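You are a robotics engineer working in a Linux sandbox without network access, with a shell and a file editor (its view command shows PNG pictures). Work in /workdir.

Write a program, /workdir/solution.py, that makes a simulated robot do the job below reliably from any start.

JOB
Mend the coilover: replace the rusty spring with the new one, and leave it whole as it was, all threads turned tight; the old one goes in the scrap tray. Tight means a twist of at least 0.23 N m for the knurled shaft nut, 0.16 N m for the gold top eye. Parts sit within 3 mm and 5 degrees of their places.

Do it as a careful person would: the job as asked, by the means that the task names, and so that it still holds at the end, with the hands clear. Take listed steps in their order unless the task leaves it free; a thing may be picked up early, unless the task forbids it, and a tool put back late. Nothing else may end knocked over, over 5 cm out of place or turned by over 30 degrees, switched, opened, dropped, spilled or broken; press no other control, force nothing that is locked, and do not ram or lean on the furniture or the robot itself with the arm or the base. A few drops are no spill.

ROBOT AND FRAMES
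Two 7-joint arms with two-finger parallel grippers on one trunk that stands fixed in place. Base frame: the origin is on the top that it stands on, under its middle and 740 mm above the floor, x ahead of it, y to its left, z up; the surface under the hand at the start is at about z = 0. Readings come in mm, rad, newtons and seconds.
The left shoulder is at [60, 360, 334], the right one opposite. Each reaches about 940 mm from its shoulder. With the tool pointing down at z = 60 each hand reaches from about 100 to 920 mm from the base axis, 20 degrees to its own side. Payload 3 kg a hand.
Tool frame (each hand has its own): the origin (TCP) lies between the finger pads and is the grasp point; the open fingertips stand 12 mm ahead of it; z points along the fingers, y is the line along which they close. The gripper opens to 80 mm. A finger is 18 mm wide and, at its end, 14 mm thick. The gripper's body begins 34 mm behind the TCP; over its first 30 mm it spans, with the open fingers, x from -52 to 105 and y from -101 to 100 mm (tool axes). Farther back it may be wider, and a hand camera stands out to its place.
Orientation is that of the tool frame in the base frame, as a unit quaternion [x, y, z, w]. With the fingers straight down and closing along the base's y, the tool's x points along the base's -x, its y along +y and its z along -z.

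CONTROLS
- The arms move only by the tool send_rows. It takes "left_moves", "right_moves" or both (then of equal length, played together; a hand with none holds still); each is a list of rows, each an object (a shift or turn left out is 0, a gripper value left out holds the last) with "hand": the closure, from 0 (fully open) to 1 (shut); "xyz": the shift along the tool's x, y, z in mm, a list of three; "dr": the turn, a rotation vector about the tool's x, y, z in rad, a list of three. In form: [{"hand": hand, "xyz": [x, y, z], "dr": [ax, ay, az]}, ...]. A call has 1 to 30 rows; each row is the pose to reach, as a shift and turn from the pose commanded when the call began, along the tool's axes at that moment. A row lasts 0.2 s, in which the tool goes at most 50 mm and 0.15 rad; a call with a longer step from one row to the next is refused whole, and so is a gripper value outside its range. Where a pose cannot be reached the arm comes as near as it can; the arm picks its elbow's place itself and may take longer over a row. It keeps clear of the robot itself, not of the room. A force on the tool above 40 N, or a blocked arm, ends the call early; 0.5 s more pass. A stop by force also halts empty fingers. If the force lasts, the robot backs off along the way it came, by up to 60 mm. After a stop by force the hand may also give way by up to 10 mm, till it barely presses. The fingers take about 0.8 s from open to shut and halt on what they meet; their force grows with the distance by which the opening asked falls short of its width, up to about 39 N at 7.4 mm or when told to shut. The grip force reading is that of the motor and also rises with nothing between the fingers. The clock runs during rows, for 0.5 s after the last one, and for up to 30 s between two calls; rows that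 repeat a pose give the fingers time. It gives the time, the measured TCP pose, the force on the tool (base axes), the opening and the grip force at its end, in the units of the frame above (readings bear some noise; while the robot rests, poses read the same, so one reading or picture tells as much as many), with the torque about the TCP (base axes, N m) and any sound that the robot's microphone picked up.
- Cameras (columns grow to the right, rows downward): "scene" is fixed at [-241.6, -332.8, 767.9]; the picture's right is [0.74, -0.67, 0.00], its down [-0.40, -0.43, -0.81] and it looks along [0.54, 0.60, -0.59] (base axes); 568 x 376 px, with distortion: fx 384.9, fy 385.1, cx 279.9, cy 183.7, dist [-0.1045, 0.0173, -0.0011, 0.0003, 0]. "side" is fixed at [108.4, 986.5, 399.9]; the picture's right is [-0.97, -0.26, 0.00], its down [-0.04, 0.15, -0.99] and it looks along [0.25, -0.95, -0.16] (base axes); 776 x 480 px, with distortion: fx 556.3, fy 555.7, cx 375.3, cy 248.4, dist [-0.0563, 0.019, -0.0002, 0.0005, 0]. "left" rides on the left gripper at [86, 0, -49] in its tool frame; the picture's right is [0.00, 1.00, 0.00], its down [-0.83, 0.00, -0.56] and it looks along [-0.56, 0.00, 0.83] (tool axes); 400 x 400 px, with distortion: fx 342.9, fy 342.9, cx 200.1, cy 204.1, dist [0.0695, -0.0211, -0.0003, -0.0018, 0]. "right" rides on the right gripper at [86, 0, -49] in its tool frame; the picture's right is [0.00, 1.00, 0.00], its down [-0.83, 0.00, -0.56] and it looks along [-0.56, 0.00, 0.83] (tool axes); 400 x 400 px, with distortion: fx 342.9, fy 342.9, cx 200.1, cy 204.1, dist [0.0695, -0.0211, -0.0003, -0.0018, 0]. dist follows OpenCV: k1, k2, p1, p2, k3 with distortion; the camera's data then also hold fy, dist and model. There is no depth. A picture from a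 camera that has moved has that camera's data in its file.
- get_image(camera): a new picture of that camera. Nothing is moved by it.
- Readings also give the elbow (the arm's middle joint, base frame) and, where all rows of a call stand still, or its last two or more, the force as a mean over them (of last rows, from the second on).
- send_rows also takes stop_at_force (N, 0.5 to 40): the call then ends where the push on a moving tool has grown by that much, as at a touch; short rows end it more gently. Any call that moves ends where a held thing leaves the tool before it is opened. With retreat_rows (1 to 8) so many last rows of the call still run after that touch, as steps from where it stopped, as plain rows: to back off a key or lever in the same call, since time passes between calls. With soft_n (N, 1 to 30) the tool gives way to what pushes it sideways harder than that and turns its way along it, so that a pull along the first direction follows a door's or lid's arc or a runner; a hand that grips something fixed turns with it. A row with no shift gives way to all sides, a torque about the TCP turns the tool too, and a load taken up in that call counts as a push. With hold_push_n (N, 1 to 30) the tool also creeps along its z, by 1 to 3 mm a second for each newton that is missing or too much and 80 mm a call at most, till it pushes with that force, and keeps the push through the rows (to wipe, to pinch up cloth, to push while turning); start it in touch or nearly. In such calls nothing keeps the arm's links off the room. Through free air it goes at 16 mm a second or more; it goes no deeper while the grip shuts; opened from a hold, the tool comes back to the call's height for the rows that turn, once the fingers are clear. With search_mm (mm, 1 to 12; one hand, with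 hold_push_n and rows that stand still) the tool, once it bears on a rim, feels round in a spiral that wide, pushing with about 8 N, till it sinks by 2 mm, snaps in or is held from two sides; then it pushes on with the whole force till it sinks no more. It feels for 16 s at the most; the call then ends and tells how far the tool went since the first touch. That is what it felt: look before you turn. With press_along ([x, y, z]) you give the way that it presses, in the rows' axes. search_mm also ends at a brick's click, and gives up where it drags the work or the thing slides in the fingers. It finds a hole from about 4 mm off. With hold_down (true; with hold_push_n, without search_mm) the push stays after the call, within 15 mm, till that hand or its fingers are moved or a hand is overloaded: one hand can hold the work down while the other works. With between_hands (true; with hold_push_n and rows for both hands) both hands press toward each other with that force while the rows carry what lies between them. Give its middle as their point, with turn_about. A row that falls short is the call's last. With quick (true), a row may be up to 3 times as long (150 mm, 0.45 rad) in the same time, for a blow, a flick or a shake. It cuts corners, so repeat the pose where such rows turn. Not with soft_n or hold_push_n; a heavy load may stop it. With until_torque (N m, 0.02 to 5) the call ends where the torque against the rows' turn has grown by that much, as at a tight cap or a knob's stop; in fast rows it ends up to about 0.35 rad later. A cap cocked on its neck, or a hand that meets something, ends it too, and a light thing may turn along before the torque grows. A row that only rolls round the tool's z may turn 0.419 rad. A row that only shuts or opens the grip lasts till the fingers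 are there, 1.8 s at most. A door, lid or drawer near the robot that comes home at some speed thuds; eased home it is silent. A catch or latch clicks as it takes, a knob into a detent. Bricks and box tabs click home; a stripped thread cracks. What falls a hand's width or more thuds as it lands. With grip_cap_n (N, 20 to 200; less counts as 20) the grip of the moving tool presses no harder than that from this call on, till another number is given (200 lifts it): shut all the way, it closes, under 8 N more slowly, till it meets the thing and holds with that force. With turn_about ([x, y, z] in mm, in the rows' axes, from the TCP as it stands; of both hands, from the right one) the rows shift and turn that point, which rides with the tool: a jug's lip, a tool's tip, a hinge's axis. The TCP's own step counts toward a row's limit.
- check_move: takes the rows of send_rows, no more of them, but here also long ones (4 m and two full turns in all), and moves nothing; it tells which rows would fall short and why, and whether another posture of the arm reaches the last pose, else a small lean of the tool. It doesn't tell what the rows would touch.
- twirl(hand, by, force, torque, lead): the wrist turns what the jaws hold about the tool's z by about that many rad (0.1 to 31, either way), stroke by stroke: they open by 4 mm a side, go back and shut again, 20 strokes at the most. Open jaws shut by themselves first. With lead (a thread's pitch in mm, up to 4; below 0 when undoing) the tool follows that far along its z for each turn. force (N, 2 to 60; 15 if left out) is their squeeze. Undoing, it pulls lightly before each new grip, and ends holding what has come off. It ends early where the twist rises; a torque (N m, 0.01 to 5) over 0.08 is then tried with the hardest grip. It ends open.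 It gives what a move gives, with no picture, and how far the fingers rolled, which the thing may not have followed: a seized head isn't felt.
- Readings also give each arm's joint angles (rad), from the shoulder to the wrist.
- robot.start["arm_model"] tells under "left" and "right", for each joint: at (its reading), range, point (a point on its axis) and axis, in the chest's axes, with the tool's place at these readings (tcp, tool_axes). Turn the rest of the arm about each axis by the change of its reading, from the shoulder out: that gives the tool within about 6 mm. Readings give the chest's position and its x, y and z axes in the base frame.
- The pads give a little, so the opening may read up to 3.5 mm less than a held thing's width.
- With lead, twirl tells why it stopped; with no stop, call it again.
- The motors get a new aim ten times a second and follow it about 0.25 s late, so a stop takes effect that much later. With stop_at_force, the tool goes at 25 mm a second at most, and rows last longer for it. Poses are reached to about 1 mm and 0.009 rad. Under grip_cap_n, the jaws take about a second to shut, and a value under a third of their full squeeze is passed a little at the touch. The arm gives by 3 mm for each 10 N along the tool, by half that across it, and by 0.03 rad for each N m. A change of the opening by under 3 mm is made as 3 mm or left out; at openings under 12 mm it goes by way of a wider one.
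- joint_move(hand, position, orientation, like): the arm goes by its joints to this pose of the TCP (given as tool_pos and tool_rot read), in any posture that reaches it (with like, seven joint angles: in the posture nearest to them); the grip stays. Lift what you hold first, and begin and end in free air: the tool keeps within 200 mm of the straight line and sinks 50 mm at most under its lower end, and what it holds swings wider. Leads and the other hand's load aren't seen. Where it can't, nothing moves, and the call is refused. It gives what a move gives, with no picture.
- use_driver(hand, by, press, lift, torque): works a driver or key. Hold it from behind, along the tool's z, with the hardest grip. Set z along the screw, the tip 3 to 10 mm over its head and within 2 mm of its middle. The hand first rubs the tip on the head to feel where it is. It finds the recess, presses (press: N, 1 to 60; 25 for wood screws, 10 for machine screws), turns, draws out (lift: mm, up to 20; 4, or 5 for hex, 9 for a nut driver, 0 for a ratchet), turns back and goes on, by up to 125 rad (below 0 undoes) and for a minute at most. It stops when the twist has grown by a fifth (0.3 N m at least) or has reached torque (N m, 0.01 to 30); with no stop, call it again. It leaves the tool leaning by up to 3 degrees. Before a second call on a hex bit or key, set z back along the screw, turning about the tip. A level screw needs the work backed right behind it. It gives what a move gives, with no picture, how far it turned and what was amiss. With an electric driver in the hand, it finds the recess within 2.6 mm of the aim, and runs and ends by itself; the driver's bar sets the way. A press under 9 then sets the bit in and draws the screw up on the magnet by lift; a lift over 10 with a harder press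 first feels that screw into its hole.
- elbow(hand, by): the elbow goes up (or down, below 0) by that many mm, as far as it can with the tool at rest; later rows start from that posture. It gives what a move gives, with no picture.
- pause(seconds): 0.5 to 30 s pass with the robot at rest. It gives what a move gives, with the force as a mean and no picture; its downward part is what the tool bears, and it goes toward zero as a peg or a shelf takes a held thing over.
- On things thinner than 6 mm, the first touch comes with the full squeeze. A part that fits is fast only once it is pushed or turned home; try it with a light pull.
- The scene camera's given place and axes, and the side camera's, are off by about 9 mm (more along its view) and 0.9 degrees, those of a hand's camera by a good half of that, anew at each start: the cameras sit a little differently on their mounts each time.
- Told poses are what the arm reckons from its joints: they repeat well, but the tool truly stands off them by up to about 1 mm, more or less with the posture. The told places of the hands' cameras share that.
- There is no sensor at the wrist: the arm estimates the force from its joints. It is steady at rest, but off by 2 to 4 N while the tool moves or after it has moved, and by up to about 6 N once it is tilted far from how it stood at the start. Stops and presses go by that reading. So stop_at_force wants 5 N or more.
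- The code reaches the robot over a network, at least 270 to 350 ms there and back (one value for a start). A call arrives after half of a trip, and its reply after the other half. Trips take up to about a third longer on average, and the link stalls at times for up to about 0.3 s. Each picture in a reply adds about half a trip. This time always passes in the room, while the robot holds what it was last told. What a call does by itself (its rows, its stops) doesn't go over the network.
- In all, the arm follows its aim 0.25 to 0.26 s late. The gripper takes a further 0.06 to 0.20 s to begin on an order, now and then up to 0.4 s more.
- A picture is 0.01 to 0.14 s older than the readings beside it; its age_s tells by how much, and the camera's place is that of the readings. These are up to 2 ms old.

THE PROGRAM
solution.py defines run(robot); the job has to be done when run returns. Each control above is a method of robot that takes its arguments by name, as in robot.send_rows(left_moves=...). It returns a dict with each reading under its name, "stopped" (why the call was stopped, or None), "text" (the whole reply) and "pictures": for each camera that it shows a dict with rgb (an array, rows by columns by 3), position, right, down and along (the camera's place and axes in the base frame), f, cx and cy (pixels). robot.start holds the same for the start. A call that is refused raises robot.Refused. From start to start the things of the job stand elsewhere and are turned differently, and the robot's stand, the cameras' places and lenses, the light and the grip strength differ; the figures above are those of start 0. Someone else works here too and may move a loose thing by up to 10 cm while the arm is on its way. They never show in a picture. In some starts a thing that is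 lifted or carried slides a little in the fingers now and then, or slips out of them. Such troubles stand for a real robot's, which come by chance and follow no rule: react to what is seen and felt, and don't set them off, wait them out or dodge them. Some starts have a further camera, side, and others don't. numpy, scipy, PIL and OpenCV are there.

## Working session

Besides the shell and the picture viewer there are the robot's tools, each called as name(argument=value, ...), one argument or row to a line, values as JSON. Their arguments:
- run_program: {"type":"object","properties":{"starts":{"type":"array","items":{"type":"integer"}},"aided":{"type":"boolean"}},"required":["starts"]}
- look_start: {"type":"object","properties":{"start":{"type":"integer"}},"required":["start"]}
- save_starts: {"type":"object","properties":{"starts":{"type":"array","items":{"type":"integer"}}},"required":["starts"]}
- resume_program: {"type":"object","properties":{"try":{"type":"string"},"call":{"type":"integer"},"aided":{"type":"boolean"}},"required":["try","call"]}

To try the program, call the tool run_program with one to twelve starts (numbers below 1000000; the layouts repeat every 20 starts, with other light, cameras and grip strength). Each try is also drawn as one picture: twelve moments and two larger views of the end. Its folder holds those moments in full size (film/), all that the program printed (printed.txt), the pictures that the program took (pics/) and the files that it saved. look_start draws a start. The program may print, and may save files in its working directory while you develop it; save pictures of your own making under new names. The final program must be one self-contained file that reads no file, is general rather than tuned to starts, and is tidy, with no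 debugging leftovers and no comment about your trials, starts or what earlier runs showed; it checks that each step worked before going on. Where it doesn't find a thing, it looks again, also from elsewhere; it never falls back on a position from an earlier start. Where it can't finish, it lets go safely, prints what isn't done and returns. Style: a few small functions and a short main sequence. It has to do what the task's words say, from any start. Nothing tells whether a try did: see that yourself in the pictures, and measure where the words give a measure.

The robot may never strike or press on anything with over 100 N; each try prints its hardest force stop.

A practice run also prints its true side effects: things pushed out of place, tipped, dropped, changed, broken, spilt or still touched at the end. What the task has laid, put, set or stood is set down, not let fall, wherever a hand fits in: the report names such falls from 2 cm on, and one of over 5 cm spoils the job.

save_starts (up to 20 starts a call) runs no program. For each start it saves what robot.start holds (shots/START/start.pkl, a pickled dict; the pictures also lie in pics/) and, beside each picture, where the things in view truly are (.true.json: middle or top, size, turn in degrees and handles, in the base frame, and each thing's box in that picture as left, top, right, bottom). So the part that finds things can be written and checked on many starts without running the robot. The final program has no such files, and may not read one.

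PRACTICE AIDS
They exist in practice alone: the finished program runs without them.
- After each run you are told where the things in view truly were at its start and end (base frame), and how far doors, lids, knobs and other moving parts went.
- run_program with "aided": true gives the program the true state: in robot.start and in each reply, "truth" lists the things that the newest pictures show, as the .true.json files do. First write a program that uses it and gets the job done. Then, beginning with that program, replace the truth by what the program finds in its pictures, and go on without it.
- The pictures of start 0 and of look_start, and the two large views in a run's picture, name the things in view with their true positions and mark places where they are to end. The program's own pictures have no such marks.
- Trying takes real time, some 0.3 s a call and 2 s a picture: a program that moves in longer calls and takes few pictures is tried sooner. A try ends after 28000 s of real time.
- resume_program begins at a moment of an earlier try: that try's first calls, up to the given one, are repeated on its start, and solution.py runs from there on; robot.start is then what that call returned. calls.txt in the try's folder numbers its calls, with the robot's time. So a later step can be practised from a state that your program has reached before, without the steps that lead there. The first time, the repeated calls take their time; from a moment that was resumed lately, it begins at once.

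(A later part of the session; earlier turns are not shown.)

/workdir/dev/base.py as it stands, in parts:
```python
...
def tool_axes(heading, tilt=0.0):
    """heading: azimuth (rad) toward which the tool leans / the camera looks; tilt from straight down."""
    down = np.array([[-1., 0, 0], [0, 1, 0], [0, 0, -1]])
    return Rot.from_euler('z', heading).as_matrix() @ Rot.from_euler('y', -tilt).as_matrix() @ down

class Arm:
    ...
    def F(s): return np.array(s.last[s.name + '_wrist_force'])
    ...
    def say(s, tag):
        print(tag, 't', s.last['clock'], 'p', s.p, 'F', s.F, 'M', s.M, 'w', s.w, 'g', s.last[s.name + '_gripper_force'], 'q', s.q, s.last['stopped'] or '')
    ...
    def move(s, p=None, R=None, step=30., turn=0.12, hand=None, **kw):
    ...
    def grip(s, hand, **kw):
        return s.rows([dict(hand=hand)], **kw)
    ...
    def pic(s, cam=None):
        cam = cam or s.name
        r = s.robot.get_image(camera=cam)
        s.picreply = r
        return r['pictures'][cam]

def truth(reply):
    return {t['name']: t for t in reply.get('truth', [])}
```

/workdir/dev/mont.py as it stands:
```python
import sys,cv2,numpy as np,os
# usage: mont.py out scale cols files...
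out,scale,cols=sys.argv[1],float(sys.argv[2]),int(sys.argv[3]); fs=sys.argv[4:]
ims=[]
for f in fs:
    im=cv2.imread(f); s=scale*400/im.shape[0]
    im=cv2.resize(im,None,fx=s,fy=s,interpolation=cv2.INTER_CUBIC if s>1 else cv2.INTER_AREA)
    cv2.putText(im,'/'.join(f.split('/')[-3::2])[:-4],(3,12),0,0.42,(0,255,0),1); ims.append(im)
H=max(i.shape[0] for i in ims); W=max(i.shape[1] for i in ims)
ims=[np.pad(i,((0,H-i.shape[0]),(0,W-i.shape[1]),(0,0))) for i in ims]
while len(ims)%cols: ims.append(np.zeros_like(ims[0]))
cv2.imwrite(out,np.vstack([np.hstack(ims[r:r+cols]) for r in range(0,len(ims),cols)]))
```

View /workdir/m.png

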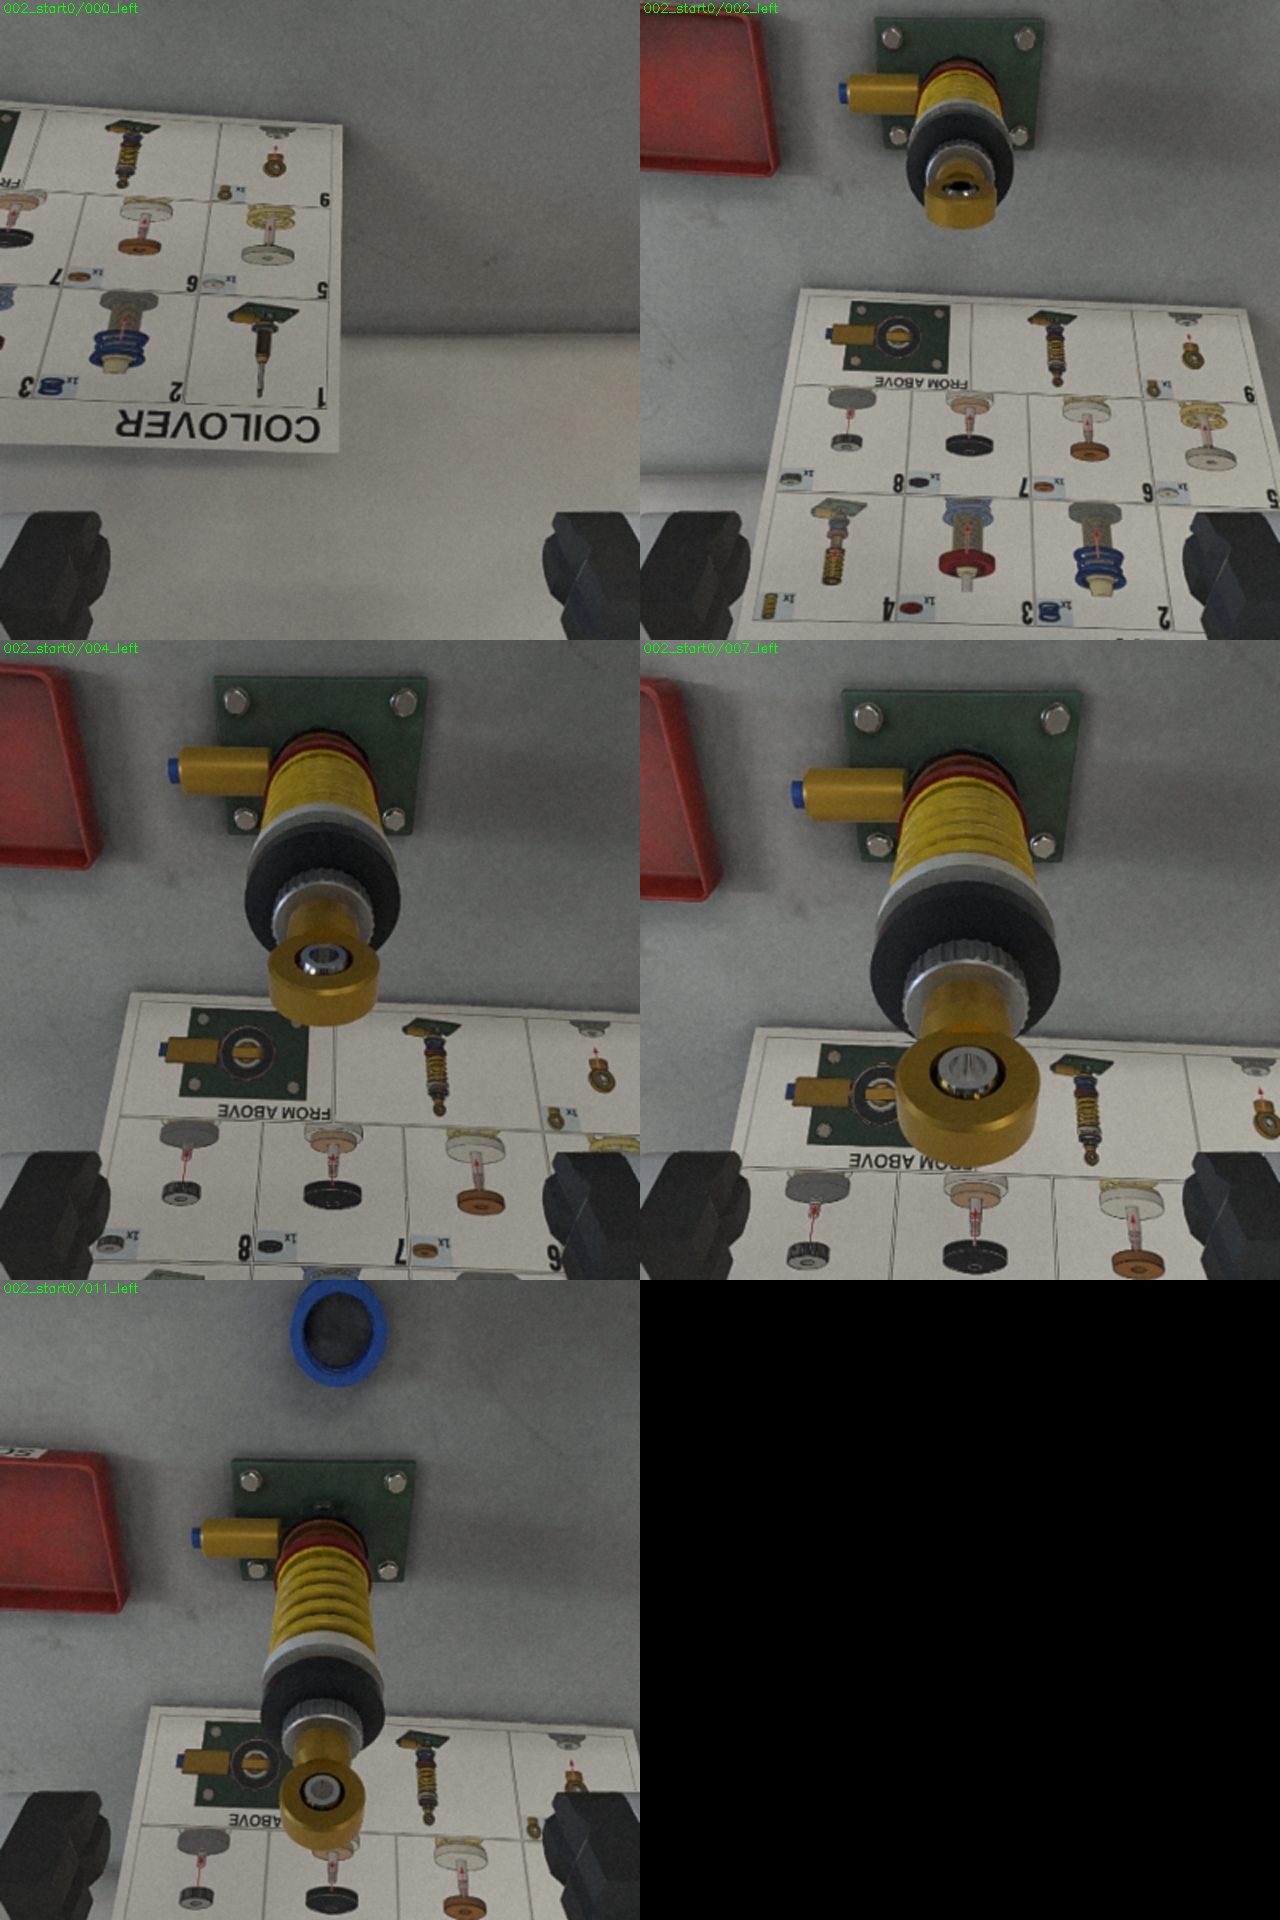

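```bash
cd /workdir; cat > dev/kin.py <<'EOF'
import numpy as np, pickle, json
from scipy.spatial.transform import Rotation as Rot
from scipy.optimize import least_squares
from base import tool_axes
S=pickle.load(open('/workdir/shots/0/start.pkl','rb'))
def fk(side,q,full=False):
    m=S['arm_model'][side]
    R=np.eye(3); t=np.zeros(3); pts=[]; axs=[]
    for i in range(7):
        a=np.array(m['axis'][i]); a/=np.linalg.norm(a); p=np.array(m['point'][i])
        pts.append(R@p+t+[0,0,334]); axs.append(R@a)
        Ri=Rot.from_rotvec(a*(q[i]-m['at'][i])).as_matrix()
        t=t+R@(p-Ri@p); R=R@Ri
    P=R@np.array(m['tcp'])+t+[0,0,334]; A=R@np.array(m['tool_axes']).T
    return (P,A,np.array(pts),np.array(axs)) if full else (P,A)
def ik(side,p,A,q0,iters=100,center=0.0):
    rg=np.array(S['arm_model'][side]['range']); q=np.array(q0,float)
    for it in range(iters):
        P,B,pts,axs=fk(side,q,True)
        e=np.r_[(p-P)/300,Rot.from_matrix(A@B.T).as_rotvec()]
        J=np.vstack([np.cross(axs,P-pts).T/300,axs.T])
        Ji=J.T@np.linalg.inv(J@J.T+1e-4*np.eye(6))
        dq=Ji@e
        if center and it<iters-15:
            g=1/(q-rg[:,0]+0.05)**2-1/(rg[:,1]-q+0.05)**2
            n=(np.eye(7)-Ji@J)@g*center; dq+=n*min(1,0.05/max(1e-9,np.abs(n).max()))
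        elif np.linalg.norm(e)<1e-4: break
        dq*=min(1,0.3/np.abs(dq).max())
        q=np.clip(q+dq,rg[:,0],rg[:,1])
    return q,np.linalg.norm(e),np.minimum(q-rg[:,0],rg[:,1]-q).min()
def layout(i):
    T={}
    for c in ['scene','side','left','right']:
        for t in json.load(open(f'/workdir/shots/{i}/pics/000_{c}.true.json'))['things']: T.setdefault(t['name'],t)
    return T
EOF
cat > dev/k1.py <<'EOF'
from kin import *
np.set_printoptions(precision=2,suppress=True,linewidth=200)
cs=[(218,70),(268,20),(268,170),(368,-30),(368,220),(318,70)]
for side in ['right','left']:
  q0=S['arm_model'][side]['at']
  for c in cs:
    print(side,c)
    q,e,m=ik(side,np.r_[c,197],tool_axes(0),q0,center=0.02); print('   top',q,round(e,3),round(m,2))
    for h in ([0,30,60,90,120] if side=='right' else [0,-30,-60,-90,-120]):
        qq=q
        for tl in np.linspace(0,80,6): qq,e,m=ik(side,np.r_[c,260],tool_axes(np.radians(h),np.radians(tl)),qq,60,center=0.02)
        q2=qq
        for z in (200,130,70): q2,e2,m2=ik(side,np.r_[c,z],tool_axes(np.radians(h),np.radians(80)),q2,60,center=0.02)
        P,A,pts,_=fk(side,q2,True)
        print('   h',h,'hi',qq,round(e,3),round(m,2),'lo',q2,round(e2,3),round(m2,2),'wrist',pts[4].round(),'elbow',pts[3].round())
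EOF
cd dev; time python3 k1.py
```

```text
right (218, 70)
   top [ 0.67 -0.06  0.55  2.52  0.05  0.67  1.18] 0.0 0.52
   h 0 hi [ 0.04 -1.39  1.67  2.62 -0.    0.56  1.68] 0.0 0.34 lo [-0.1  -1.59  2.1   2.43  0.24  0.54  1.9 ] 0.0 0.14 wrist [ 19. -13. 134.] elbow [-247. -259.  286.]
   h 30 hi [-0.07 -1.24  1.95  2.78  1.09 -0.33  0.65] 0.0 0.24 lo [-0.26 -1.6   2.41  2.41  1.59 -0.39  0.61] 0.0 0.12 wrist [ 56. -82.  35.] elbow [-230. -227.  262.]
   h 60 hi [ 2.8   1.1  -1.34  3.04  0.14 -0.58  1.12] 0.807 0.0 lo [ 2.86  1.73 -0.75  2.73  0.6  -0.58  1.74] 0.554 0.0 wrist [ 155. -165.  109.] elbow [-215. -222.  225.]
   h 90 hi [ 0.87 -0.26  0.21  2.84  2.52  0.95 -2.78] 0.0 0.19 lo [ 0.69  0.49  0.24  2.68  2.5   1.34 -3.25] 0.0 0.35 wrist [ 227. -119.  192.] elbow [ 216. -204.  575.]
   h 120 hi [ 0.67 -0.09  0.17  2.69  1.76  1.27 -2.6 ] 0.0 0.35 lo [ 0.57  0.55  0.24  2.49  1.79  1.25 -3.05] 0.0 0.55 wrist [306. -97. 192.] elbow [ 247. -218.  561.]
right (268, 20)
   top [ 0.58 -0.13  0.5   2.6   0.1   0.66  0.99] 0.0 0.44
   h 0 hi [ 0.02 -1.42  1.68  2.79  0.07  0.37  1.62] 0.0 0.25 lo [-0.12 -1.61  2.17  2.58  0.31  0.36  1.88] 0.0 0.12 wrist [ 69. -64. 132.] elbow [-243. -254.  276.]
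   h 30 hi [-0.03 -1.6   1.86  2.63  2.63  0.08 -0.8 ] 0.0 0.13 lo [-0.02 -1.73  2.3   2.34  2.86 -0.07 -0.53] 0.258 0.0 wrist [  4. -49.  42.] elbow [-242. -291.  230.]
   h 60 hi [ 0.05 -1.59  1.77  2.92  2.86  0.8  -1.43] 0.272 0.0 lo [ 0.03  0.68  0.72  2.81  2.85  1.45 -3.62] 0.0 0.02 wrist [ 208. -165.  183.] elbow [ 306. -297.  540.]
   h 90 hi [ 1.05 -0.3  -0.22  2.89  2.24  0.97 -2.76] 0.0 0.15 lo [ 0.71  0.47  0.02  2.71  2.31  1.41 -3.18] 0.0 0.33 wrist [ 271. -169.  193.] elbow [ 222. -218.  579.]
   h 120 hi [ 0.58 -0.08  0.05  2.68  1.57  1.37 -2.59] 0.0 0.36 lo [ 0.42  0.55  0.19  2.48  1.6   1.29 -3.02] 0.0 0.56 wrist [ 353. -149.  192.] elbow [ 267. -250.  562.]
right (268, 170)
   top [ 0.98  0.24  0.23  2.13 -0.08  0.77  1.25] 0.0 0.83
   h 0 hi [ 2.81  1.25 -1.44  2.28 -0.32  0.57  1.87] 0.0 0.06 lo [ 2.7   1.59 -1.14  2.12  0.    0.54  1.97] 0.0 0.11 wrist [ 70.  89. 140.] elbow [-194. -159.  292.]
   h 30 hi [-0.08  1.26  1.51  2.55 -2.73  1.84  1.93] 0.0 0.13 lo [ 0.17  1.34  1.05  2.39 -2.86  1.86  2.08] 0.203 0.0 wrist [135.   9. 158.] elbow [ 360. -235.  367.]
   h 60 hi [-0.37  0.96  1.51  2.55 -2.86  1.02  2.08] 0.083 0.0 lo [-0.02  1.11  0.98  2.46 -2.86  1.22  2.08] 0.513 0.0 wrist [224. -41. 170.] elbow [ 365. -296.  433.]
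   h 90 hi [ 0.62  0.05  0.47  2.48  2.5   0.86 -2.81] 0.0 0.36 lo [ 0.72  0.61  0.3   2.36  2.52  1.14 -3.17] 0.0 0.34 wrist [270. -19. 193.] elbow [ 230. -181.  548.]
   h 120 hi [ 0.42  0.2   0.52  2.34  1.75  1.12 -2.54] 0.0 0.7 lo [ 0.53  0.71  0.37  2.17  1.75  1.09 -2.9 ] 0.0 0.75 wrist [344.  -4. 190.] elbow [ 273. -200.  523.]
right (368, -30)
   top [ 0.53 -0.07  0.29  2.54  0.03  0.67  0.8 ] 0.0 0.49
   h 0 hi [-0.31 -1.49  1.87  2.81  0.82  0.01  1.01] 0.0 0.22 lo [-0.39 -1.69  2.21  2.65  0.32  0.01  1.89] 0.0 0.04 wrist [ 169. -114.  133.] elbow [-200. -183.  248.]
   h 30 hi [-0.6  -1.44  1.73  3.03  0.03 -0.58  1.5 ] 0.53 0.0 lo [-0.55 -1.73  2.37  2.73  0.58 -0.58  1.74] 0.249 0.0 wrist [ 207. -192.  114.] elbow [-167. -152.  226.]
   h 60 hi [ 0.55 -0.3   0.2   2.87  2.73  0.89 -2.87] 0.0 0.13 lo [ 0.13  0.52  0.41  2.73  2.64  1.35 -3.35] 0.0 0.22 wrist [ 289. -203.  191.] elbow [ 275. -298.  572.]
   h 90 hi [ 0.54 -0.16 -0.06  2.76  1.9   1.17 -2.63] 0.0 0.28 lo [ 0.4   0.51  0.04  2.56  1.99  1.35 -3.09] 0.0 0.47 wrist [ 363. -219.  193.] elbow [ 267. -270.  570.]
   h 120 hi [ 0.41  0.08 -0.04  2.48  1.35  1.51 -2.56] 0.0 0.56 lo [ 0.19  0.62  0.19  2.31  1.33  1.33 -2.9 ] 0.0 0.73 wrist [ 444. -204.  190.] elbow [ 302. -297.  544.]
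right (368, 220)
   top [ 1.    0.47  0.1   1.77 -0.06  0.9   1.12] 0.0 0.96
   h 0 hi [ 2.49  1.39 -1.43  2.06 -0.13  0.44  1.69] 0.0 0.34 lo [ 2.4   1.66 -1.2   1.89 -0.06  0.46  1.95] 0.0 0.07 wrist [170. 138. 138.] elbow [-117.  -92.  276.]
   h 30 hi [-0.08  1.13  1.41  2.28 -2.71  1.52  1.97] 0.0 0.11 lo [ 0.16  1.3   1.03  2.13 -2.86  1.57  2.08] 0.17 0.0 wrist [235.  59. 157.] elbow [ 361. -241.  377.]
   h 60 hi [ 1.73  0.65 -0.7   2.38  0.01 -0.58  0.41] 0.702 0.0 lo [ 2.17  1.73 -1.13  2.12  0.35 -0.58  1.46] 0.574 0.0 wrist [312.  -3. 114.] elbow [-51. -65. 250.]
   h 90 hi [ 0.42  0.33  0.58  2.16  2.28  0.75 -2.76] 0.0 0.58 lo [ 0.68  0.74  0.26  2.04  2.36  1.   -3.01] 0.0 0.5 wrist [356.  31. 192.] elbow [ 259. -173.  513.]
   h 120 hi [ 0.18  0.53  0.73  1.99  1.46  0.97 -2.4 ] 0.0 1.04 lo [ 0.45  0.9   0.42  1.82  1.53  1.03 -2.68] 0.0 0.83 wrist [429.  36. 183.] elbow [ 310. -202.  473.]
right (318, 70)
   top [ 0.7   0.07  0.33  2.38 -0.03  0.7   1.05] 0.0 0.66
   h 0 hi [-0.25 -1.43  1.68  2.61  0.04  0.28  1.61] 0.0 0.3 lo [-0.35 -1.65  2.08  2.43  0.18  0.29  1.9 ] 0.0 0.08 wrist [119. -13. 134.] elbow [-208. -185.  268.]
   h 30 hi [ 2.63 -1.19 -1.57  2.8  -2.78  1.66  1.95] 0.0 0.08 lo [ 2.86 -1.23 -2.15  2.66 -2.86  1.78  2.08] 0.493 0.0 wrist [ 209. -112.  166.] elbow [ 380. -380.  397.]
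   h 60 hi [ 0.56  0.22  0.45  3.   -0.03 -0.58 -0.1 ] 1.096 0.0 lo [-0.53  1.73  0.86  2.63 -0.49 -0.58 -1.76] 0.667 0.0 wrist [ 181. -128.  110.] elbow [ 354. -460.  232.]
   h 90 hi [ 0.6  -0.1   0.23  2.68  2.24  1.03 -2.69] 0.0 0.36 lo [ 0.59  0.53  0.16  2.51  2.28  1.27 -3.12] 0.0 0.52 wrist [ 316. -119.  193.] elbow [ 245. -221.  565.]
   h 120 hi [ 0.45  0.09  0.21  2.46  1.57  1.33 -2.54] 0.0 0.57 lo [ 0.36  0.64  0.29  2.28  1.56  1.22 -2.91] 0.0 0.74 wrist [ 395. -104.  190.] elbow [ 288. -249.  540.]
left (218, 70)
   top [ 0.01 -0.97  1.2   2.83  1.03  1.11  0.33] 0.0 0.21
   h 0 hi [ 0.51 -1.61  1.86  3.02  0.59  0.65  1.33] 0.0 0.02 lo [ 0.25 -1.55  2.35  2.79  0.61  0.51  1.82] 0.0 0.18 wrist [ 18. 155. 127.] elbow [-262.  382.  284.]
   h -30 hi [ 0.34 -1.44  2.01  2.91  2.54 -0.06 -0.56] 0.0 0.13 lo [ 0.25 -1.7   2.73  2.7   1.98 -0.14  0.71] 0.0 0.03 wrist [ 60. 228.  40.] elbow [-243.  403.  219.]
   h -60 hi [ 1.02 -1.73  2.86  3.04  2.86  0.43 -0.17] 0.466 0.0 lo [ 1.06 -1.73  2.86  2.73  2.86  0.09  0.15] 0.471 0.0 wrist [  9. 275.  38.] elbow [-107.  610.  206.]
   h -90 hi [ 1.73 -1.29 -1.3   3.01  2.3   0.07 -3.56] 0.0 0.03 lo [ 2.63 -0.72 -2.37  2.88  1.92  1.   -3.56] 0.0 0.09 wrist [254. 260. 185.] elbow [308. 434. 533.]
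   h -120 hi [-0.16 -0.41  0.61  2.95  1.5   1.68 -2.63] 0.0 0.09 lo [-0.1   0.54  0.5   2.71  1.4   1.14 -3.15] 0.0 0.32 wrist [313. 233. 193.] elbow [287. 343. 569.]
left (268, 20)
   top [ 0.01 -0.41  1.08  2.68  0.55  0.74  0.62] 0.0 0.36
   h 0 hi [ 0.12 -1.45  1.72  2.91  0.2   0.35  1.54] 0.0 0.13 lo [-0.04 -1.6   2.24  2.68  0.42  0.33  1.85] 0.0 0.13 wrist [ 68. 104. 130.] elbow [-251.  282.  274.]
   h -30 hi [ 0.08 -1.61  1.91  2.76  2.67  0.12 -0.78] 0.0 0.12 lo [ 0.09 -1.73  2.42  2.44  2.86 -0.05 -0.41] 0.258 0.0 wrist [  8. 103.  31.] elbow [-246.  333.  224.]
   h -60 hi [ 1.54 -0.59 -0.7   3.03  2.86  0.78 -3.48] 0.231 0.0 lo [ 2.86 -0.76 -2.4   2.87  2.65  1.41 -3.65] 0.14 0.0 wrist [223. 221. 177.] elbow [326. 378. 522.]
   h -90 hi [ 1.8  -0.79 -1.14  2.9   2.09  0.49 -3.06] 0.0 0.13 lo [ 2.63 -0.84 -2.25  2.71  1.98  0.85 -3.51] 0.0 0.13 wrist [300. 210. 187.] elbow [327. 435. 507.]
   h -120 hi [ 0.35 -0.14  0.17  2.74  1.49  1.44 -2.6 ] 0.0 0.29 lo [ 0.26  0.53  0.25  2.54  1.5   1.27 -3.05] 0.0 0.5 wrist [356. 187. 192.] elbow [277. 282. 565.]
left (268, 170)
   top [-0.26 -1.3   1.2   2.95  1.16  1.37 -0.07] 0.0 0.09
   h 0 hi [ 2.86 -1.73  1.12  3.04 -0.35  2.74  1.74] 0.986 0.0 lo [ 2.38  1.73  2.86  3.04  2.86 -0.58  2.08] 2.014 0.0 wrist [ 40. 419. 537.] elbow [-191.  153.  363.]
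   h -30 hi [-2.86 -1.63 -1.94  3.04 -0.25  3.12 -1.48] 0.575 0.0 lo [-2.41 -0.54 -2.83  3.04 -2.61  1.93 -3.03] 0.2 0.0 wrist [120. 222. 184.] elbow [215. 187. 564.]
   h -60 hi [ 1.81 -0.44  2.86  3.04  2.86 -0.58 -0.48] 1.631 0.0 lo [ 1.15 -1.58  2.86  2.89  2.86 -0.08  0.44] 0.833 0.0 wrist [ 10. 297.  85.] elbow [-90. 638. 251.]
   h -90 hi [-0.31 -0.77  0.34  3.04  1.56  1.66 -2.49] 0.34 0.0 lo [-0.31  0.46  0.27  2.87  1.55  1.27 -3.32] 0.0 0.16 wrist [284. 359. 191.] elbow [269. 405. 581.]
   h -120 hi [-0.76 -0.34  0.78  2.84  1.14  1.86 -2.76] 0.0 0.2 lo [-0.54  0.56  0.54  2.69  0.95  1.15 -3.01] 0.0 0.35 wrist [352. 339. 192.] elbow [278. 440. 564.]
left (368, -30)
   top [ 0.24  0.07  0.66  2.39 -0.06  0.7   0.95] 0.0 0.65
   h 0 hi [-0.36 -1.47  1.73  2.69  0.24  0.09  1.44] 0.0 0.26 lo [-0.45 -1.68  2.1   2.5   0.14  0.11  1.95] 0.0 0.05 wrist [170.  52. 138.] elbow [-188.  161.  258.]
   h -30 hi [-0.6  -1.44  1.72  2.86  0.02 -0.58  1.5 ] 0.308 0.0 lo [-0.62 -1.73  2.26  2.59  0.59 -0.58  1.57] 0.151 0.0 wrist [220. 140. 105.] elbow [-151.  133.  233.]
   h -60 hi [ 0.31 -0.19  0.56  2.73  2.86  0.86 -2.9 ] 0.021 0.0 lo [ 0.07  0.62  0.59  2.61  2.74  1.26 -3.45] 0.0 0.12 wrist [297. 147. 188.] elbow [295. 297. 552.]
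   h -90 hi [ 0.39 -0.07  0.25  2.66  2.06  1.11 -2.64] 0.0 0.38 lo [ 0.41  0.55  0.17  2.48  2.1   1.26 -3.08] 0.0 0.56 wrist [362. 159. 192.] elbow [269. 254. 562.]
   h -120 hi [ 0.22  0.14  0.29  2.4   1.43  1.4  -2.53] 0.0 0.64 lo [ 0.18  0.68  0.34  2.23  1.38  1.22 -2.85] 0.0 0.8 wrist [441. 147. 189.] elbow [310. 288. 531.]
left (368, 220)
   top [-0.44 -0.65  0.99  2.84  0.74  0.85 -0.1 ] 0.0 0.19
   h 0 hi [-0.23 -1.56  2.04  2.95  2.68  0.1  -0.65] 0.0 0.08 lo [-0.24 -1.73  2.68  2.59  2.68 -0.06 -0.  ] 0.166 0.0 wrist [116. 212.  17.] elbow [-223.  253.  212.]
   h -30 hi [ 0.28 -1.73  2.84  3.04  2.86  0.56 -0.68] 0.835 0.0 lo [ 0.61 -1.73  2.86  2.78  2.86  0.12  0.22] 0.645 0.0 wrist [ 61. 260.  54.] elbow [-199.  513.  206.]
   h -60 hi [ 1.2  -1.46 -1.35  2.95  2.05 -0.11 -3.39] 0.0 0.08 lo [ 1.99 -0.72 -2.34  2.83  1.79  0.93 -3.45] 0.0 0.2 wrist [297. 398. 188.] elbow [216. 566. 534.]
   h -90 hi [-0.62 -0.27  0.43  2.85  1.36  1.61 -2.64] 0.0 0.19 lo [-0.51  0.51  0.32  2.64  1.33  1.25 -3.1 ] 0.0 0.39 wrist [364. 409. 192.] elbow [267. 447. 571.]
   h -120 hi [-0.13  0.03  0.01  2.53  0.93  1.75 -2.68] 0.0 0.51 lo [-0.35  0.59  0.25  2.4   0.86  1.4  -2.92] 0.0 0.64 wrist [446. 393. 190.] elbow [295. 423. 552.]
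left (318, 70)
   top [-0.   -0.38  0.91  2.72  0.46  0.71  0.51] 0.0 0.31
   h 0 hi [ 0.01 -1.57  1.95  2.96  0.96  0.21  1.  ] 0.0 0.07 lo [-0.16 -1.63  2.35  2.78  0.54  0.11  1.81] 0.0 0.1 wrist [118. 155. 126.] elbow [-239.  253.  258.]
   h -30 hi [ 0.04 -1.71  1.97  2.89  2.84  0.33 -0.87] 0.0 0.01 lo [ 0.23 -1.73  2.62  2.57  2.86  0.09 -0.24] 0.44 0.0 wrist [ 29. 184.  19.] elbow [-242.  390.  214.]
   h -60 hi [ 1.41 -0.68 -0.86  3.01  2.75  0.66 -3.4 ] 0.0 0.02 lo [ 2.83 -0.63 -2.49  2.86  2.47  1.33 -3.59] 0.0 0.04 wrist [256. 254. 184.] elbow [303. 387. 551.]
   h -90 hi [ 0.88 -0.38 -0.46  2.95  1.81  1.05 -2.66] 0.0 0.09 lo [ 0.59  0.47 -0.19  2.73  1.99  1.5  -3.15] 0.0 0.31 wrist [319. 259. 193.] elbow [248. 254. 579.]
   h -120 hi [ 0.26 -0.07  0.05  2.66  1.3   1.53 -2.61] 0.0 0.37 lo [ 0.11  0.55  0.21  2.48  1.3   1.32 -2.99] 0.0 0.56 wrist [401. 240. 192.] elbow [291. 317. 561.]
real	0m10.287s
user	0m9.952s
sys	0m0.191s
```

```bash
cd /workdir; cat >> dev/base.py <<'EOF'

def tr(a, *names):
    a.pic('side'); T = truth(a.picreply)
    for n, t in T.items():
        if any(k in n for k in names): print('   TRUE', n, t.get('centre'), 'yaw', t['yaw'], 'tilt', t.get('tilt'), t.get('foot_top_z'))
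    return T
EOF
cat > dev/e2.py <<'EOF'
def run(robot):
    T = truth(robot.start)
    c = np.array(T['gold top eye']['centre']); c[2] = 0
    L = Arm(robot, 'left'); A = Arm(robot, 'right')
    R = tool_axes(np.pi/2)
    A.move(c + [0, 0, 400], R); A.say('a')
    A.move(c + [0, 0, 270], R, hand=0.5); A.say('a')
    A.move(c + [0, 0, 230], R, step=10); A.say('a')
    A.move(c + [0, 0, 230], R, step=10); A.say('a')
    A.grip(1.0); A.say('grip'); A.pic()
    for k in range(4):
        A.last = robot.twirl(hand='right', by=-3.14, force=30, lead=-2.0)
        print([l for l in A.last['text'].split('\n') if not l.startswith(('left', 'right', 'chest'))]); A.say('tw')
        tr(A, 'eye', 'nut'); A.pic()
EOF
cat dev/base.py dev/e2.py > solution.py
```

```text
(no output)
```

run_program(
  starts=[0],
  aided=true,
)

```text
start 0: the program ran to its end; ended at 126 s after 18 calls; force stops 0; side effects: none; picture: runs/003_start0/film.png
truly, at the start (base frame, mm): new spring middle [198.0, 177.0, 13.0], turned 117.0 degrees; red spring coupler middle [318.0, 170.0, 80.0], turned -90.0 degrees; yellow main spring middle [318.0, 170.0, 124.0], turned -90.0 degrees; white spring seat middle [318.0, 170.0, 166.0], turned -90.0 degrees; bronze thrust washer middle [318.0, 170.0, 176.0], turned -90.0 degrees; black top perch middle [318.0, 170.0, 186.0], turned -90.0 degrees; knurled shaft nut middle [318.0, 170.0, 197.0], turned -90.0 degrees; gold top eye middle [318.0, 170.0, 223.0], turned -90.0 degrees; rusty spring middle [318.0, 170.0, 63.0], turned -90.0 degrees; scrap top [322.0, -40.0, 4.0], turned -92.0 degrees
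truly, at the end (base frame, mm): new spring middle [198.0, 177.0, 13.0], turned 117.0 degrees; red spring coupler middle [318.0, 170.0, 80.0], turned -90.0 degrees; yellow main spring middle [318.0, 170.0, 124.0], turned -90.0 degrees; white spring seat middle [318.0, 170.0, 166.0], turned -90.0 degrees; bronze thrust washer middle [318.0, 170.0, 176.0], turned -90.0 degrees; black top perch middle [318.0, 170.0, 186.0], turned -90.0 degrees; knurled shaft nut middle [318.0, 170.0, 197.0], turned -90.0 degrees; gold top eye middle [318.0, 170.0, 224.0], turned 179.0 degrees; rusty spring middle [318.0, 170.0, 63.0], turned -90.0 degrees; scrap top [322.0, -40.0, 4.0], turned -92.0 degrees; scrap tray middle [322.0, -40.0, 14.0], turned -92.0 degrees; leaflet middle [598.0, 228.0, 133.0], turned -93.0 degrees
a t 3.5 p [317.8 170.1 399.9] F [-0.4 -0.3  0.3] M [ 0.07 -0.18 -0.12] w 80.1 g 0.1 q [ 0.76  0.1   0.38  1.78 -0.04  1.28 -0.43] 
a t 5.3 p [318.5 170.7 270.1] F [ 0.  -0.9 -0.5] M [ 0.01 -0.12  0.02] w 39.9 g 0.2 q [ 0.76  0.2   0.38  1.99 -0.09  0.97 -0.39] 
a t 7.1 p [318.1 169.8 230.2] F [-0.7 -1.1  0.6] M [ 0.07 -0.07  0.08] w 39.9 g 0.0 q [ 0.76  0.25  0.37  2.04 -0.12  0.87 -0.37] 
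a t 8.1 p [318.2 169.8 230.2] F [-0.7 -0.8  0.3] M [ 0.01 -0.22 -0.03] w 39.9 g 0.0 q [ 0.76  0.26  0.37  2.03 -0.11  0.88 -0.38] 
grip t 9.4 p [318.2 169.8 230.2] F [-0.6 -0.7  0.4] M [ 0.01 -0.22 -0.02] w 13.6 g 39.3 q [ 0.76  0.26  0.37  2.03 -0.11  0.88 -0.38] 
['clock: 27.7', 'fingers rolled: -3.142', 'strokes: 3']
tw t 27.7 p [318.1 169.7 230.7] F [-0.5  0.1 -0.8] M [-0.04 -0.31 -0.25] w 22.8 g 0.0 q [ 0.35  0.34  0.81  2.02 -0.32  0.91 -3.37] 
   TRUE knurled shaft nut [318.0, 170.0, 197.0] yaw -90.0 tilt 0 [192.0, 202.0]
   TRUE gold top eye [318.0, 170.0, 224.0] yaw 89.0 tilt 0 [204.0, 243.0]
['clock: 56.4', 'fingers rolled: -3.142', 'strokes: 3']
tw t 56.4 p [318.  169.9 231.6] F [-0.4 -0.2 -0.9] M [0.03 0.1  0.01] w 22.8 g 0.0 q [ 0.24  0.38  0.93  2.02 -0.39  0.92 -3.33] 
   TRUE knurled shaft nut [318.0, 170.0, 197.0] yaw -90.0 tilt 0 [192.0, 202.0]
   TRUE gold top eye [318.0, 170.0, 224.0] yaw 89.0 tilt 0 [204.0, 243.0]
['clock: 101.5', 'fingers rolled: -3.142', 'strokes: 3']
tw t 101.5 p [318.2 169.9 232.2] F [-1.   0.3 -0.3] M [-0.14 -0.16 -0.12] w 42.7 g 0.0 q [ 0.4   0.32  0.76  2.03 -0.27  0.9  -1.84] 
   TRUE knurled shaft nut [318.0, 170.0, 197.0] yaw -90.0 tilt 0 [192.0, 202.0]
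   TRUE gold top eye [318.0, 170.0, 224.0] yaw -180.0 tilt 0 [204.0, 244.0]
['clock: 125.4', 'fingers rolled: -3.142', 'strokes: 3']
tw t 125.4 p [317.8 169.9 232.7] F [ 1.3 -1.2  0. ] M [ 0.05  0.19 -0.09] w 22.8 g 0.0 q [ 0.39  0.32  0.77  2.03 -0.28  0.9  -1.83] 
   TRUE knurled shaft nut [318.0, 170.0, 197.0] yaw -90.0 tilt 0 [192.0, 202.0]
   TRUE gold top eye [318.0, 170.0, 224.0] yaw 179.0 tilt 0 [204.0, 244.0]
```

```bash
cd /workdir; d=$(ls -d runs/* | tail -1); cat $d/printed.txt
```

```text
a t 3.5 p [317.8 170.1 399.9] F [-0.4 -0.3  0.3] M [ 0.07 -0.18 -0.12] w 80.1 g 0.1 q [ 0.76  0.1   0.38  1.78 -0.04  1.28 -0.43] 
a t 5.3 p [318.5 170.7 270.1] F [ 0.  -0.9 -0.5] M [ 0.01 -0.12  0.02] w 39.9 g 0.2 q [ 0.76  0.2   0.38  1.99 -0.09  0.97 -0.39] 
a t 7.1 p [318.1 169.8 230.2] F [-0.7 -1.1  0.6] M [ 0.07 -0.07  0.08] w 39.9 g 0.0 q [ 0.76  0.25  0.37  2.04 -0.12  0.87 -0.37] 
a t 8.1 p [318.2 169.8 230.2] F [-0.7 -0.8  0.3] M [ 0.01 -0.22 -0.03] w 39.9 g 0.0 q [ 0.76  0.26  0.37  2.03 -0.11  0.88 -0.38] 
grip t 9.4 p [318.2 169.8 230.2] F [-0.6 -0.7  0.4] M [ 0.01 -0.22 -0.02] w 13.6 g 39.3 q [ 0.76  0.26  0.37  2.03 -0.11  0.88 -0.38] 
['clock: 27.7', 'fingers rolled: -3.142', 'strokes: 3']
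tw t 27.7 p [318.1 169.7 230.7] F [-0.5  0.1 -0.8] M [-0.04 -0.31 -0.25] w 22.8 g 0.0 q [ 0.35  0.34  0.81  2.02 -0.32  0.91 -3.37] 
   TRUE knurled shaft nut [318.0, 170.0, 197.0] yaw -90.0 tilt 0 [192.0, 202.0]
   TRUE gold top eye [318.0, 170.0, 224.0] yaw 89.0 tilt 0 [204.0, 243.0]
['clock: 56.4', 'fingers rolled: -3.142', 'strokes: 3']
tw t 56.4 p [318.  169.9 231.6] F [-0.4 -0.2 -0.9] M [0.03 0.1  0.01] w 22.8 g 0.0 q [ 0.24  0.38  0.93  2.02 -0.39  0.92 -3.33] 
   TRUE knurled shaft nut [318.0, 170.0, 197.0] yaw -90.0 tilt 0 [192.0, 202.0]
   TRUE gold top eye [318.0, 170.0, 224.0] yaw 89.0 tilt 0 [204.0, 243.0]
['clock: 101.5', 'fingers rolled: -3.142', 'strokes: 3']
tw t 101.5 p [318.2 169.9 232.2] F [-1.   0.3 -0.3] M [-0.14 -0.16 -0.12] w 42.7 g 0.0 q [ 0.4   0.32  0.76  2.03 -0.27  0.9  -1.84] 
   TRUE knurled shaft nut [318.0, 170.0, 197.0] yaw -90.0 tilt 0 [192.0, 202.0]
   TRUE gold top eye [318.0, 170.0, 224.0] yaw -180.0 tilt 0 [204.0, 244.0]
['clock: 125.4', 'fingers rolled: -3.142', 'strokes: 3']
tw t 125.4 p [317.8 169.9 232.7] F [ 1.3 -1.2  0. ] M [ 0.05  0.19 -0.09] w 22.8 g 0.0 q [ 0.39  0.32  0.77  2.03 -0.28  0.9  -1.83] 
   TRUE knurled shaft nut [318.0, 170.0, 197.0] yaw -90.0 tilt 0 [192.0, 202.0]
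   TRUE gold top eye [318.0, 170.0, 224.0] yaw 179.0 tilt 0 [204.0, 244.0]
```

```bash
cd /workdir; cat >> dev/base.py <<'EOF'

def roll(A, ang, dz=0.0, rate=0.4, hand=None, **kw):
    n = int(np.ceil(abs(ang) / rate))
    rows = [dict(dr=[0, 0, ang * (i + 1) / n], xyz=[0, 0, dz * (i + 1) / n]) for i in range(n)]
    if hand is not None:
        for x in rows: x['hand'] = hand
    return A.rows(rows, **kw)
def extra(A): print('    ', [l for l in A.last['text'].split('\n') if not l.startswith(('left', 'right', 'chest', 'clock'))])
EOF
cat > dev/e3.py <<'EOF'
def run(robot):
    T = truth(robot.start)
    c = np.array(T['gold top eye']['centre']); c[2] = 0
    L = Arm(robot, 'left'); A = Arm(robot, 'right')
    R = tool_axes(np.pi/2)
    A.move(c + [0, 0, 400], R); A.say('a')
    A.move(c + [0, 0, 270], R, hand=0.5); A.say('a')
    A.move(c + [0, 0, 230], R, step=10); A.say('a')
    A.grip(1.0); A.say('grip')
    roll(A, -1.9, rate=0.1); A.say('first'); extra(A)
    for k in range(14):
        A.grip(0.45); roll(A, np.pi); A.grip(1.0); A.say('regrip')
        try: roll(A, -np.pi, dz=-0.75)
        except robot.Refused as e:
            print(e); roll(A, -np.pi)
        A.say('turned'); extra(A)
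        A.rows([dict(xyz=[0, 0, -3])] * 3); A.say('pull')
        free = A.F[2] > -4
        tr(A, 'eye')
        if free: break
        A.rows([dict(xyz=[0, 0, 3])])
    A.move(A.p + [0, 0, 40], step=10); A.say('up'); A.pic(); tr(A, 'eye')
EOF
cat dev/base.py dev/e3.py > solution.py
```

```text
(no output)
```

run_program(
  starts=[0],
  aided=true,
)

```text
start 0: the program ran to its end; ended at 102 s after 63 calls; force stops 0; side effects: co eye is still touched; picture: runs/004_start0/film.png
truly, at the start (base frame, mm): new spring middle [198.0, 177.0, 13.0], turned 117.0 degrees; red spring coupler middle [318.0, 170.0, 80.0], turned -90.0 degrees; yellow main spring middle [318.0, 170.0, 124.0], turned -90.0 degrees; white spring seat middle [318.0, 170.0, 166.0], turned -90.0 degrees; bronze thrust washer middle [318.0, 170.0, 176.0], turned -90.0 degrees; black top perch middle [318.0, 170.0, 186.0], turned -90.0 degrees; knurled shaft nut middle [318.0, 170.0, 197.0], turned -90.0 degrees; gold top eye middle [318.0, 170.0, 223.0], turned -90.0 degrees; rusty spring middle [318.0, 170.0, 63.0], turned -90.0 degrees; scrap top [322.0, -40.0, 4.0], turned -92.0 degrees
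truly, at the end (base frame, mm): new spring middle [198.0, 177.0, 13.0], turned 117.0 degrees; red spring coupler middle [318.0, 170.0, 80.0], turned -90.0 degrees; yellow main spring middle [318.0, 170.0, 124.0], turned -90.0 degrees; white spring seat middle [318.0, 170.0, 166.0], turned -90.0 degrees; bronze thrust washer middle [318.0, 170.0, 176.0], turned -90.0 degrees; black top perch middle [318.0, 170.0, 186.0], turned -90.0 degrees; knurled shaft nut middle [318.0, 170.0, 197.0], turned -90.0 degrees; gold top eye middle [319.0, 170.0, 272.0], turned 19.0 degrees; rusty spring middle [318.0, 170.0, 63.0], turned -90.0 degrees; scrap top [322.0, -40.0, 4.0], turned -92.0 degrees; leaflet middle [598.0, 228.0, 133.0], turned -93.0 degrees; scrap tray middle [322.0, -40.0, 14.0], turned -92.0 degrees
-2.  -2.1  0.2] M [0.11 0.06 0.04] w 13.6 g 38.8 q [ 0.57  0.28  0.57  2.03 -0.19  0.89 -2.23] 
     []
pull t 54.0 p [317.9 169.7 232.7] F [-2.2 -2.2 -6.3] M [0.14 0.03 0.1 ] w 13.6 g 38.6 q [ 0.57  0.28  0.57  2.03 -0.19  0.89 -2.23] 
   TRUE gold top eye [318.0, 170.0, 226.0] yaw 19.0 tilt 0 [206.0, 246.0]
regrip t 61.5 p [318.2 169.9 233. ] F [-0.5 -1.6 -0.6] M [-0.13 -0.03 -0.08] w 13.6 g 39.3 q [ 0.89  0.24  0.24  2.04 -0.08  0.87  0.84] 
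turned t 64.0 p [318.1 169.8 233.8] F [-0.1 -1.6 -0.5] M [ 0.01 -0.22 -0.21] w 13.6 g 38.8 q [ 0.57  0.27  0.57  2.03 -0.19  0.89 -2.23] 
     []
pull t 65.4 p [318.1 169.8 233.8] F [ 1.4  1.3 -7.3] M [ 0.03 -0.21 -0.15] w 13.6 g 38.7 q [ 0.57  0.27  0.57  2.03 -0.19  0.89 -2.23] 
   TRUE gold top eye [318.0, 170.0, 227.0] yaw -161.0 tilt 0 [207.0, 246.0]
regrip t 72.3 p [318.2 169.7 234.1] F [-0.3  0.4  0.3] M [-0.26 -0.24 -0.23] w 13.6 g 39.3 q [ 0.89  0.24  0.24  2.04 -0.08  0.87  0.84] 
turned t 74.8 p [317.8 169.8 234.7] F [-2.3 -4.4 -0.2] M [-0.06 -0.11 -0.06] w 13.6 g 39.0 q [ 0.56  0.27  0.58  2.03 -0.19  0.9  -2.23] 
     []
pull t 76.2 p [317.8 169.8 234.7] F [-2.  -3.1 -8.4] M [-0.15  0.02 -0.11] w 13.6 g 38.8 q [ 0.57  0.27  0.58  2.03 -0.19  0.89 -2.23] 
   TRUE gold top eye [318.0, 170.0, 227.0] yaw 19.0 tilt 0 [208.0, 247.0]
regrip t 83.5 p [318.3 170.  234.3] F [ 0.1 -0.7 -1. ] M [ 0.09 -0.21 -0.18] w 13.6 g 38.9 q [ 0.88  0.24  0.25  2.03 -0.08  0.88  0.84] 
turned t 85.9 p [317.5 169.7 234.9] F [-4.8 -0.5 -0.7] M [ 0.01 -0.2  -0.07] w 13.6 g 38.5 q [ 0.57  0.27  0.57  2.03 -0.18  0.89 -2.23] 
     []
pull t 87.3 p [317.6 169.7 235. ] F [-3.9 -1.9 -8.5] M [ 0.01 -0.24 -0.1 ] w 13.6 g 39.1 q [ 0.57  0.27  0.57  2.03 -0.18  0.89 -2.23] 
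   TRUE gold top eye [318.0, 170.0, 228.0] yaw -161.0 tilt 0 [208.0, 247.0]
regrip t 94.7 p [318.7 169.9 235.5] F [-0.3 -0.5 -1.1] M [-0.04 -0.19 -0.14] w 13.6 g 39.1 q [ 0.88  0.24  0.25  2.03 -0.08  0.88  0.84] 
turned t 97.1 p [318.  169.7 236.1] F [-3.9 -0.5 -0.3] M [-0.16  0.06 -0.06] w 13.6 g 38.8 q [ 0.57  0.27  0.57  2.02 -0.18  0.9  -2.24] 
     []
pull t 98.5 p [318.6 169.6 239.1] F [-0.1  0.6 -0.6] M [-0.2  -0.31 -0.08] w 13.6 g 38.9 q [ 0.57  0.27  0.57  2.02 -0.18  0.9  -2.23] 
   TRUE gold top eye [319.0, 170.0, 232.0] yaw 19.0 tilt 0 [212.0, 251.0]
up t 100.7 p [318.5 169.8 279.5] F [-0.3 -0.8 -1.5] M [ 0.08 -0.34 -0.14] w 13.6 g 39.2 q [ 0.55  0.21  0.59  1.98 -0.14  0.99 -2.26] 
   TRUE gold top eye [319.0, 170.0, 272.0] yaw 19.0 tilt 0 [252.0, 291.0]
```

```bash
cd /workdir; d=$(ls -d runs/* | tail -1); grep -E "TRUE|first|pull" $d/printed.txt | cut -c1-110; tail -5 $d/calls.txt; python3 dev/mont.py m.png 1.6 1 $(ls $d/pics/*right.png | tail -1)
```

```text
first t 12.9 p [318.1 169.7 230.2] F [-0.4  0.5  0.2] M [-0.02 -0.33 -0.07] w 13.6 g 39.3 q [ 0.57  0.28  0.57
pull t 21.9 p [317.7 169.9 230.6] F [-2.7 -1.6 -7.1] M [ 0.03 -0.06  0.07] w 13.6 g 38.6 q [ 0.56  0.28  0.58 
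   TRUE gold top eye [318.0, 170.0, 224.0] yaw -161.0 tilt 0 [204.0, 244.0]
pull t 32.6 p [317.9 169.8 231.5] F [ 2.7  2.1 -6.9] M [-0.12  0.18  0.01] w 13.6 g 39.0 q [ 0.56  0.28  0.58 
   TRUE gold top eye [318.0, 170.0, 225.0] yaw 19.0 tilt 0 [205.0, 244.0]
pull t 43.0 p [317.8 169.8 232. ] F [-2.2 -2.  -5.6] M [ 0.21 -0.19 -0.07] w 13.6 g 38.6 q [ 0.56  0.28  0.58 
   TRUE gold top eye [318.0, 170.0, 225.0] yaw -161.0 tilt 0 [206.0, 245.0]
pull t 54.0 p [317.9 169.7 232.7] F [-2.2 -2.2 -6.3] M [0.14 0.03 0.1 ] w 13.6 g 38.6 q [ 0.57  0.28  0.57  2.
   TRUE gold top eye [318.0, 170.0, 226.0] yaw 19.0 tilt 0 [206.0, 246.0]
pull t 65.4 p [318.1 169.8 233.8] F [ 1.4  1.3 -7.3] M [ 0.03 -0.21 -0.15] w 13.6 g 38.7 q [ 0.57  0.27  0.57 
   TRUE gold top eye [318.0, 170.0, 227.0] yaw -161.0 tilt 0 [207.0, 246.0]
pull t 76.2 p [317.8 169.8 234.7] F [-2.  -3.1 -8.4] M [-0.15  0.02 -0.11] w 13.6 g 38.8 q [ 0.57  0.27  0.58 
   TRUE gold top eye [318.0, 170.0, 227.0] yaw 19.0 tilt 0 [208.0, 247.0]
pull t 87.3 p [317.6 169.7 235. ] F [-3.9 -1.9 -8.5] M [ 0.01 -0.24 -0.1 ] w 13.6 g 39.1 q [ 0.57  0.27  0.57 
   TRUE gold top eye [318.0, 170.0, 228.0] yaw -161.0 tilt 0 [208.0, 247.0]
pull t 98.5 p [318.6 169.6 239.1] F [-0.1  0.6 -0.6] M [-0.2  -0.31 -0.08] w 13.6 g 38.9 q [ 0.57  0.27  0.57 
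   TRUE gold top eye [319.0, 170.0, 232.0] yaw 19.0 tilt 0 [212.0, 251.0]
   TRUE gold top eye [319.0, 170.0, 272.0] yaw 19.0 tilt 0 [252.0, 291.0]
59 98.5 s send_rows
60 98.8 s get_image
61 100.7 s send_rows
62 101.0 s get_image
63 101.4 s get_image
```

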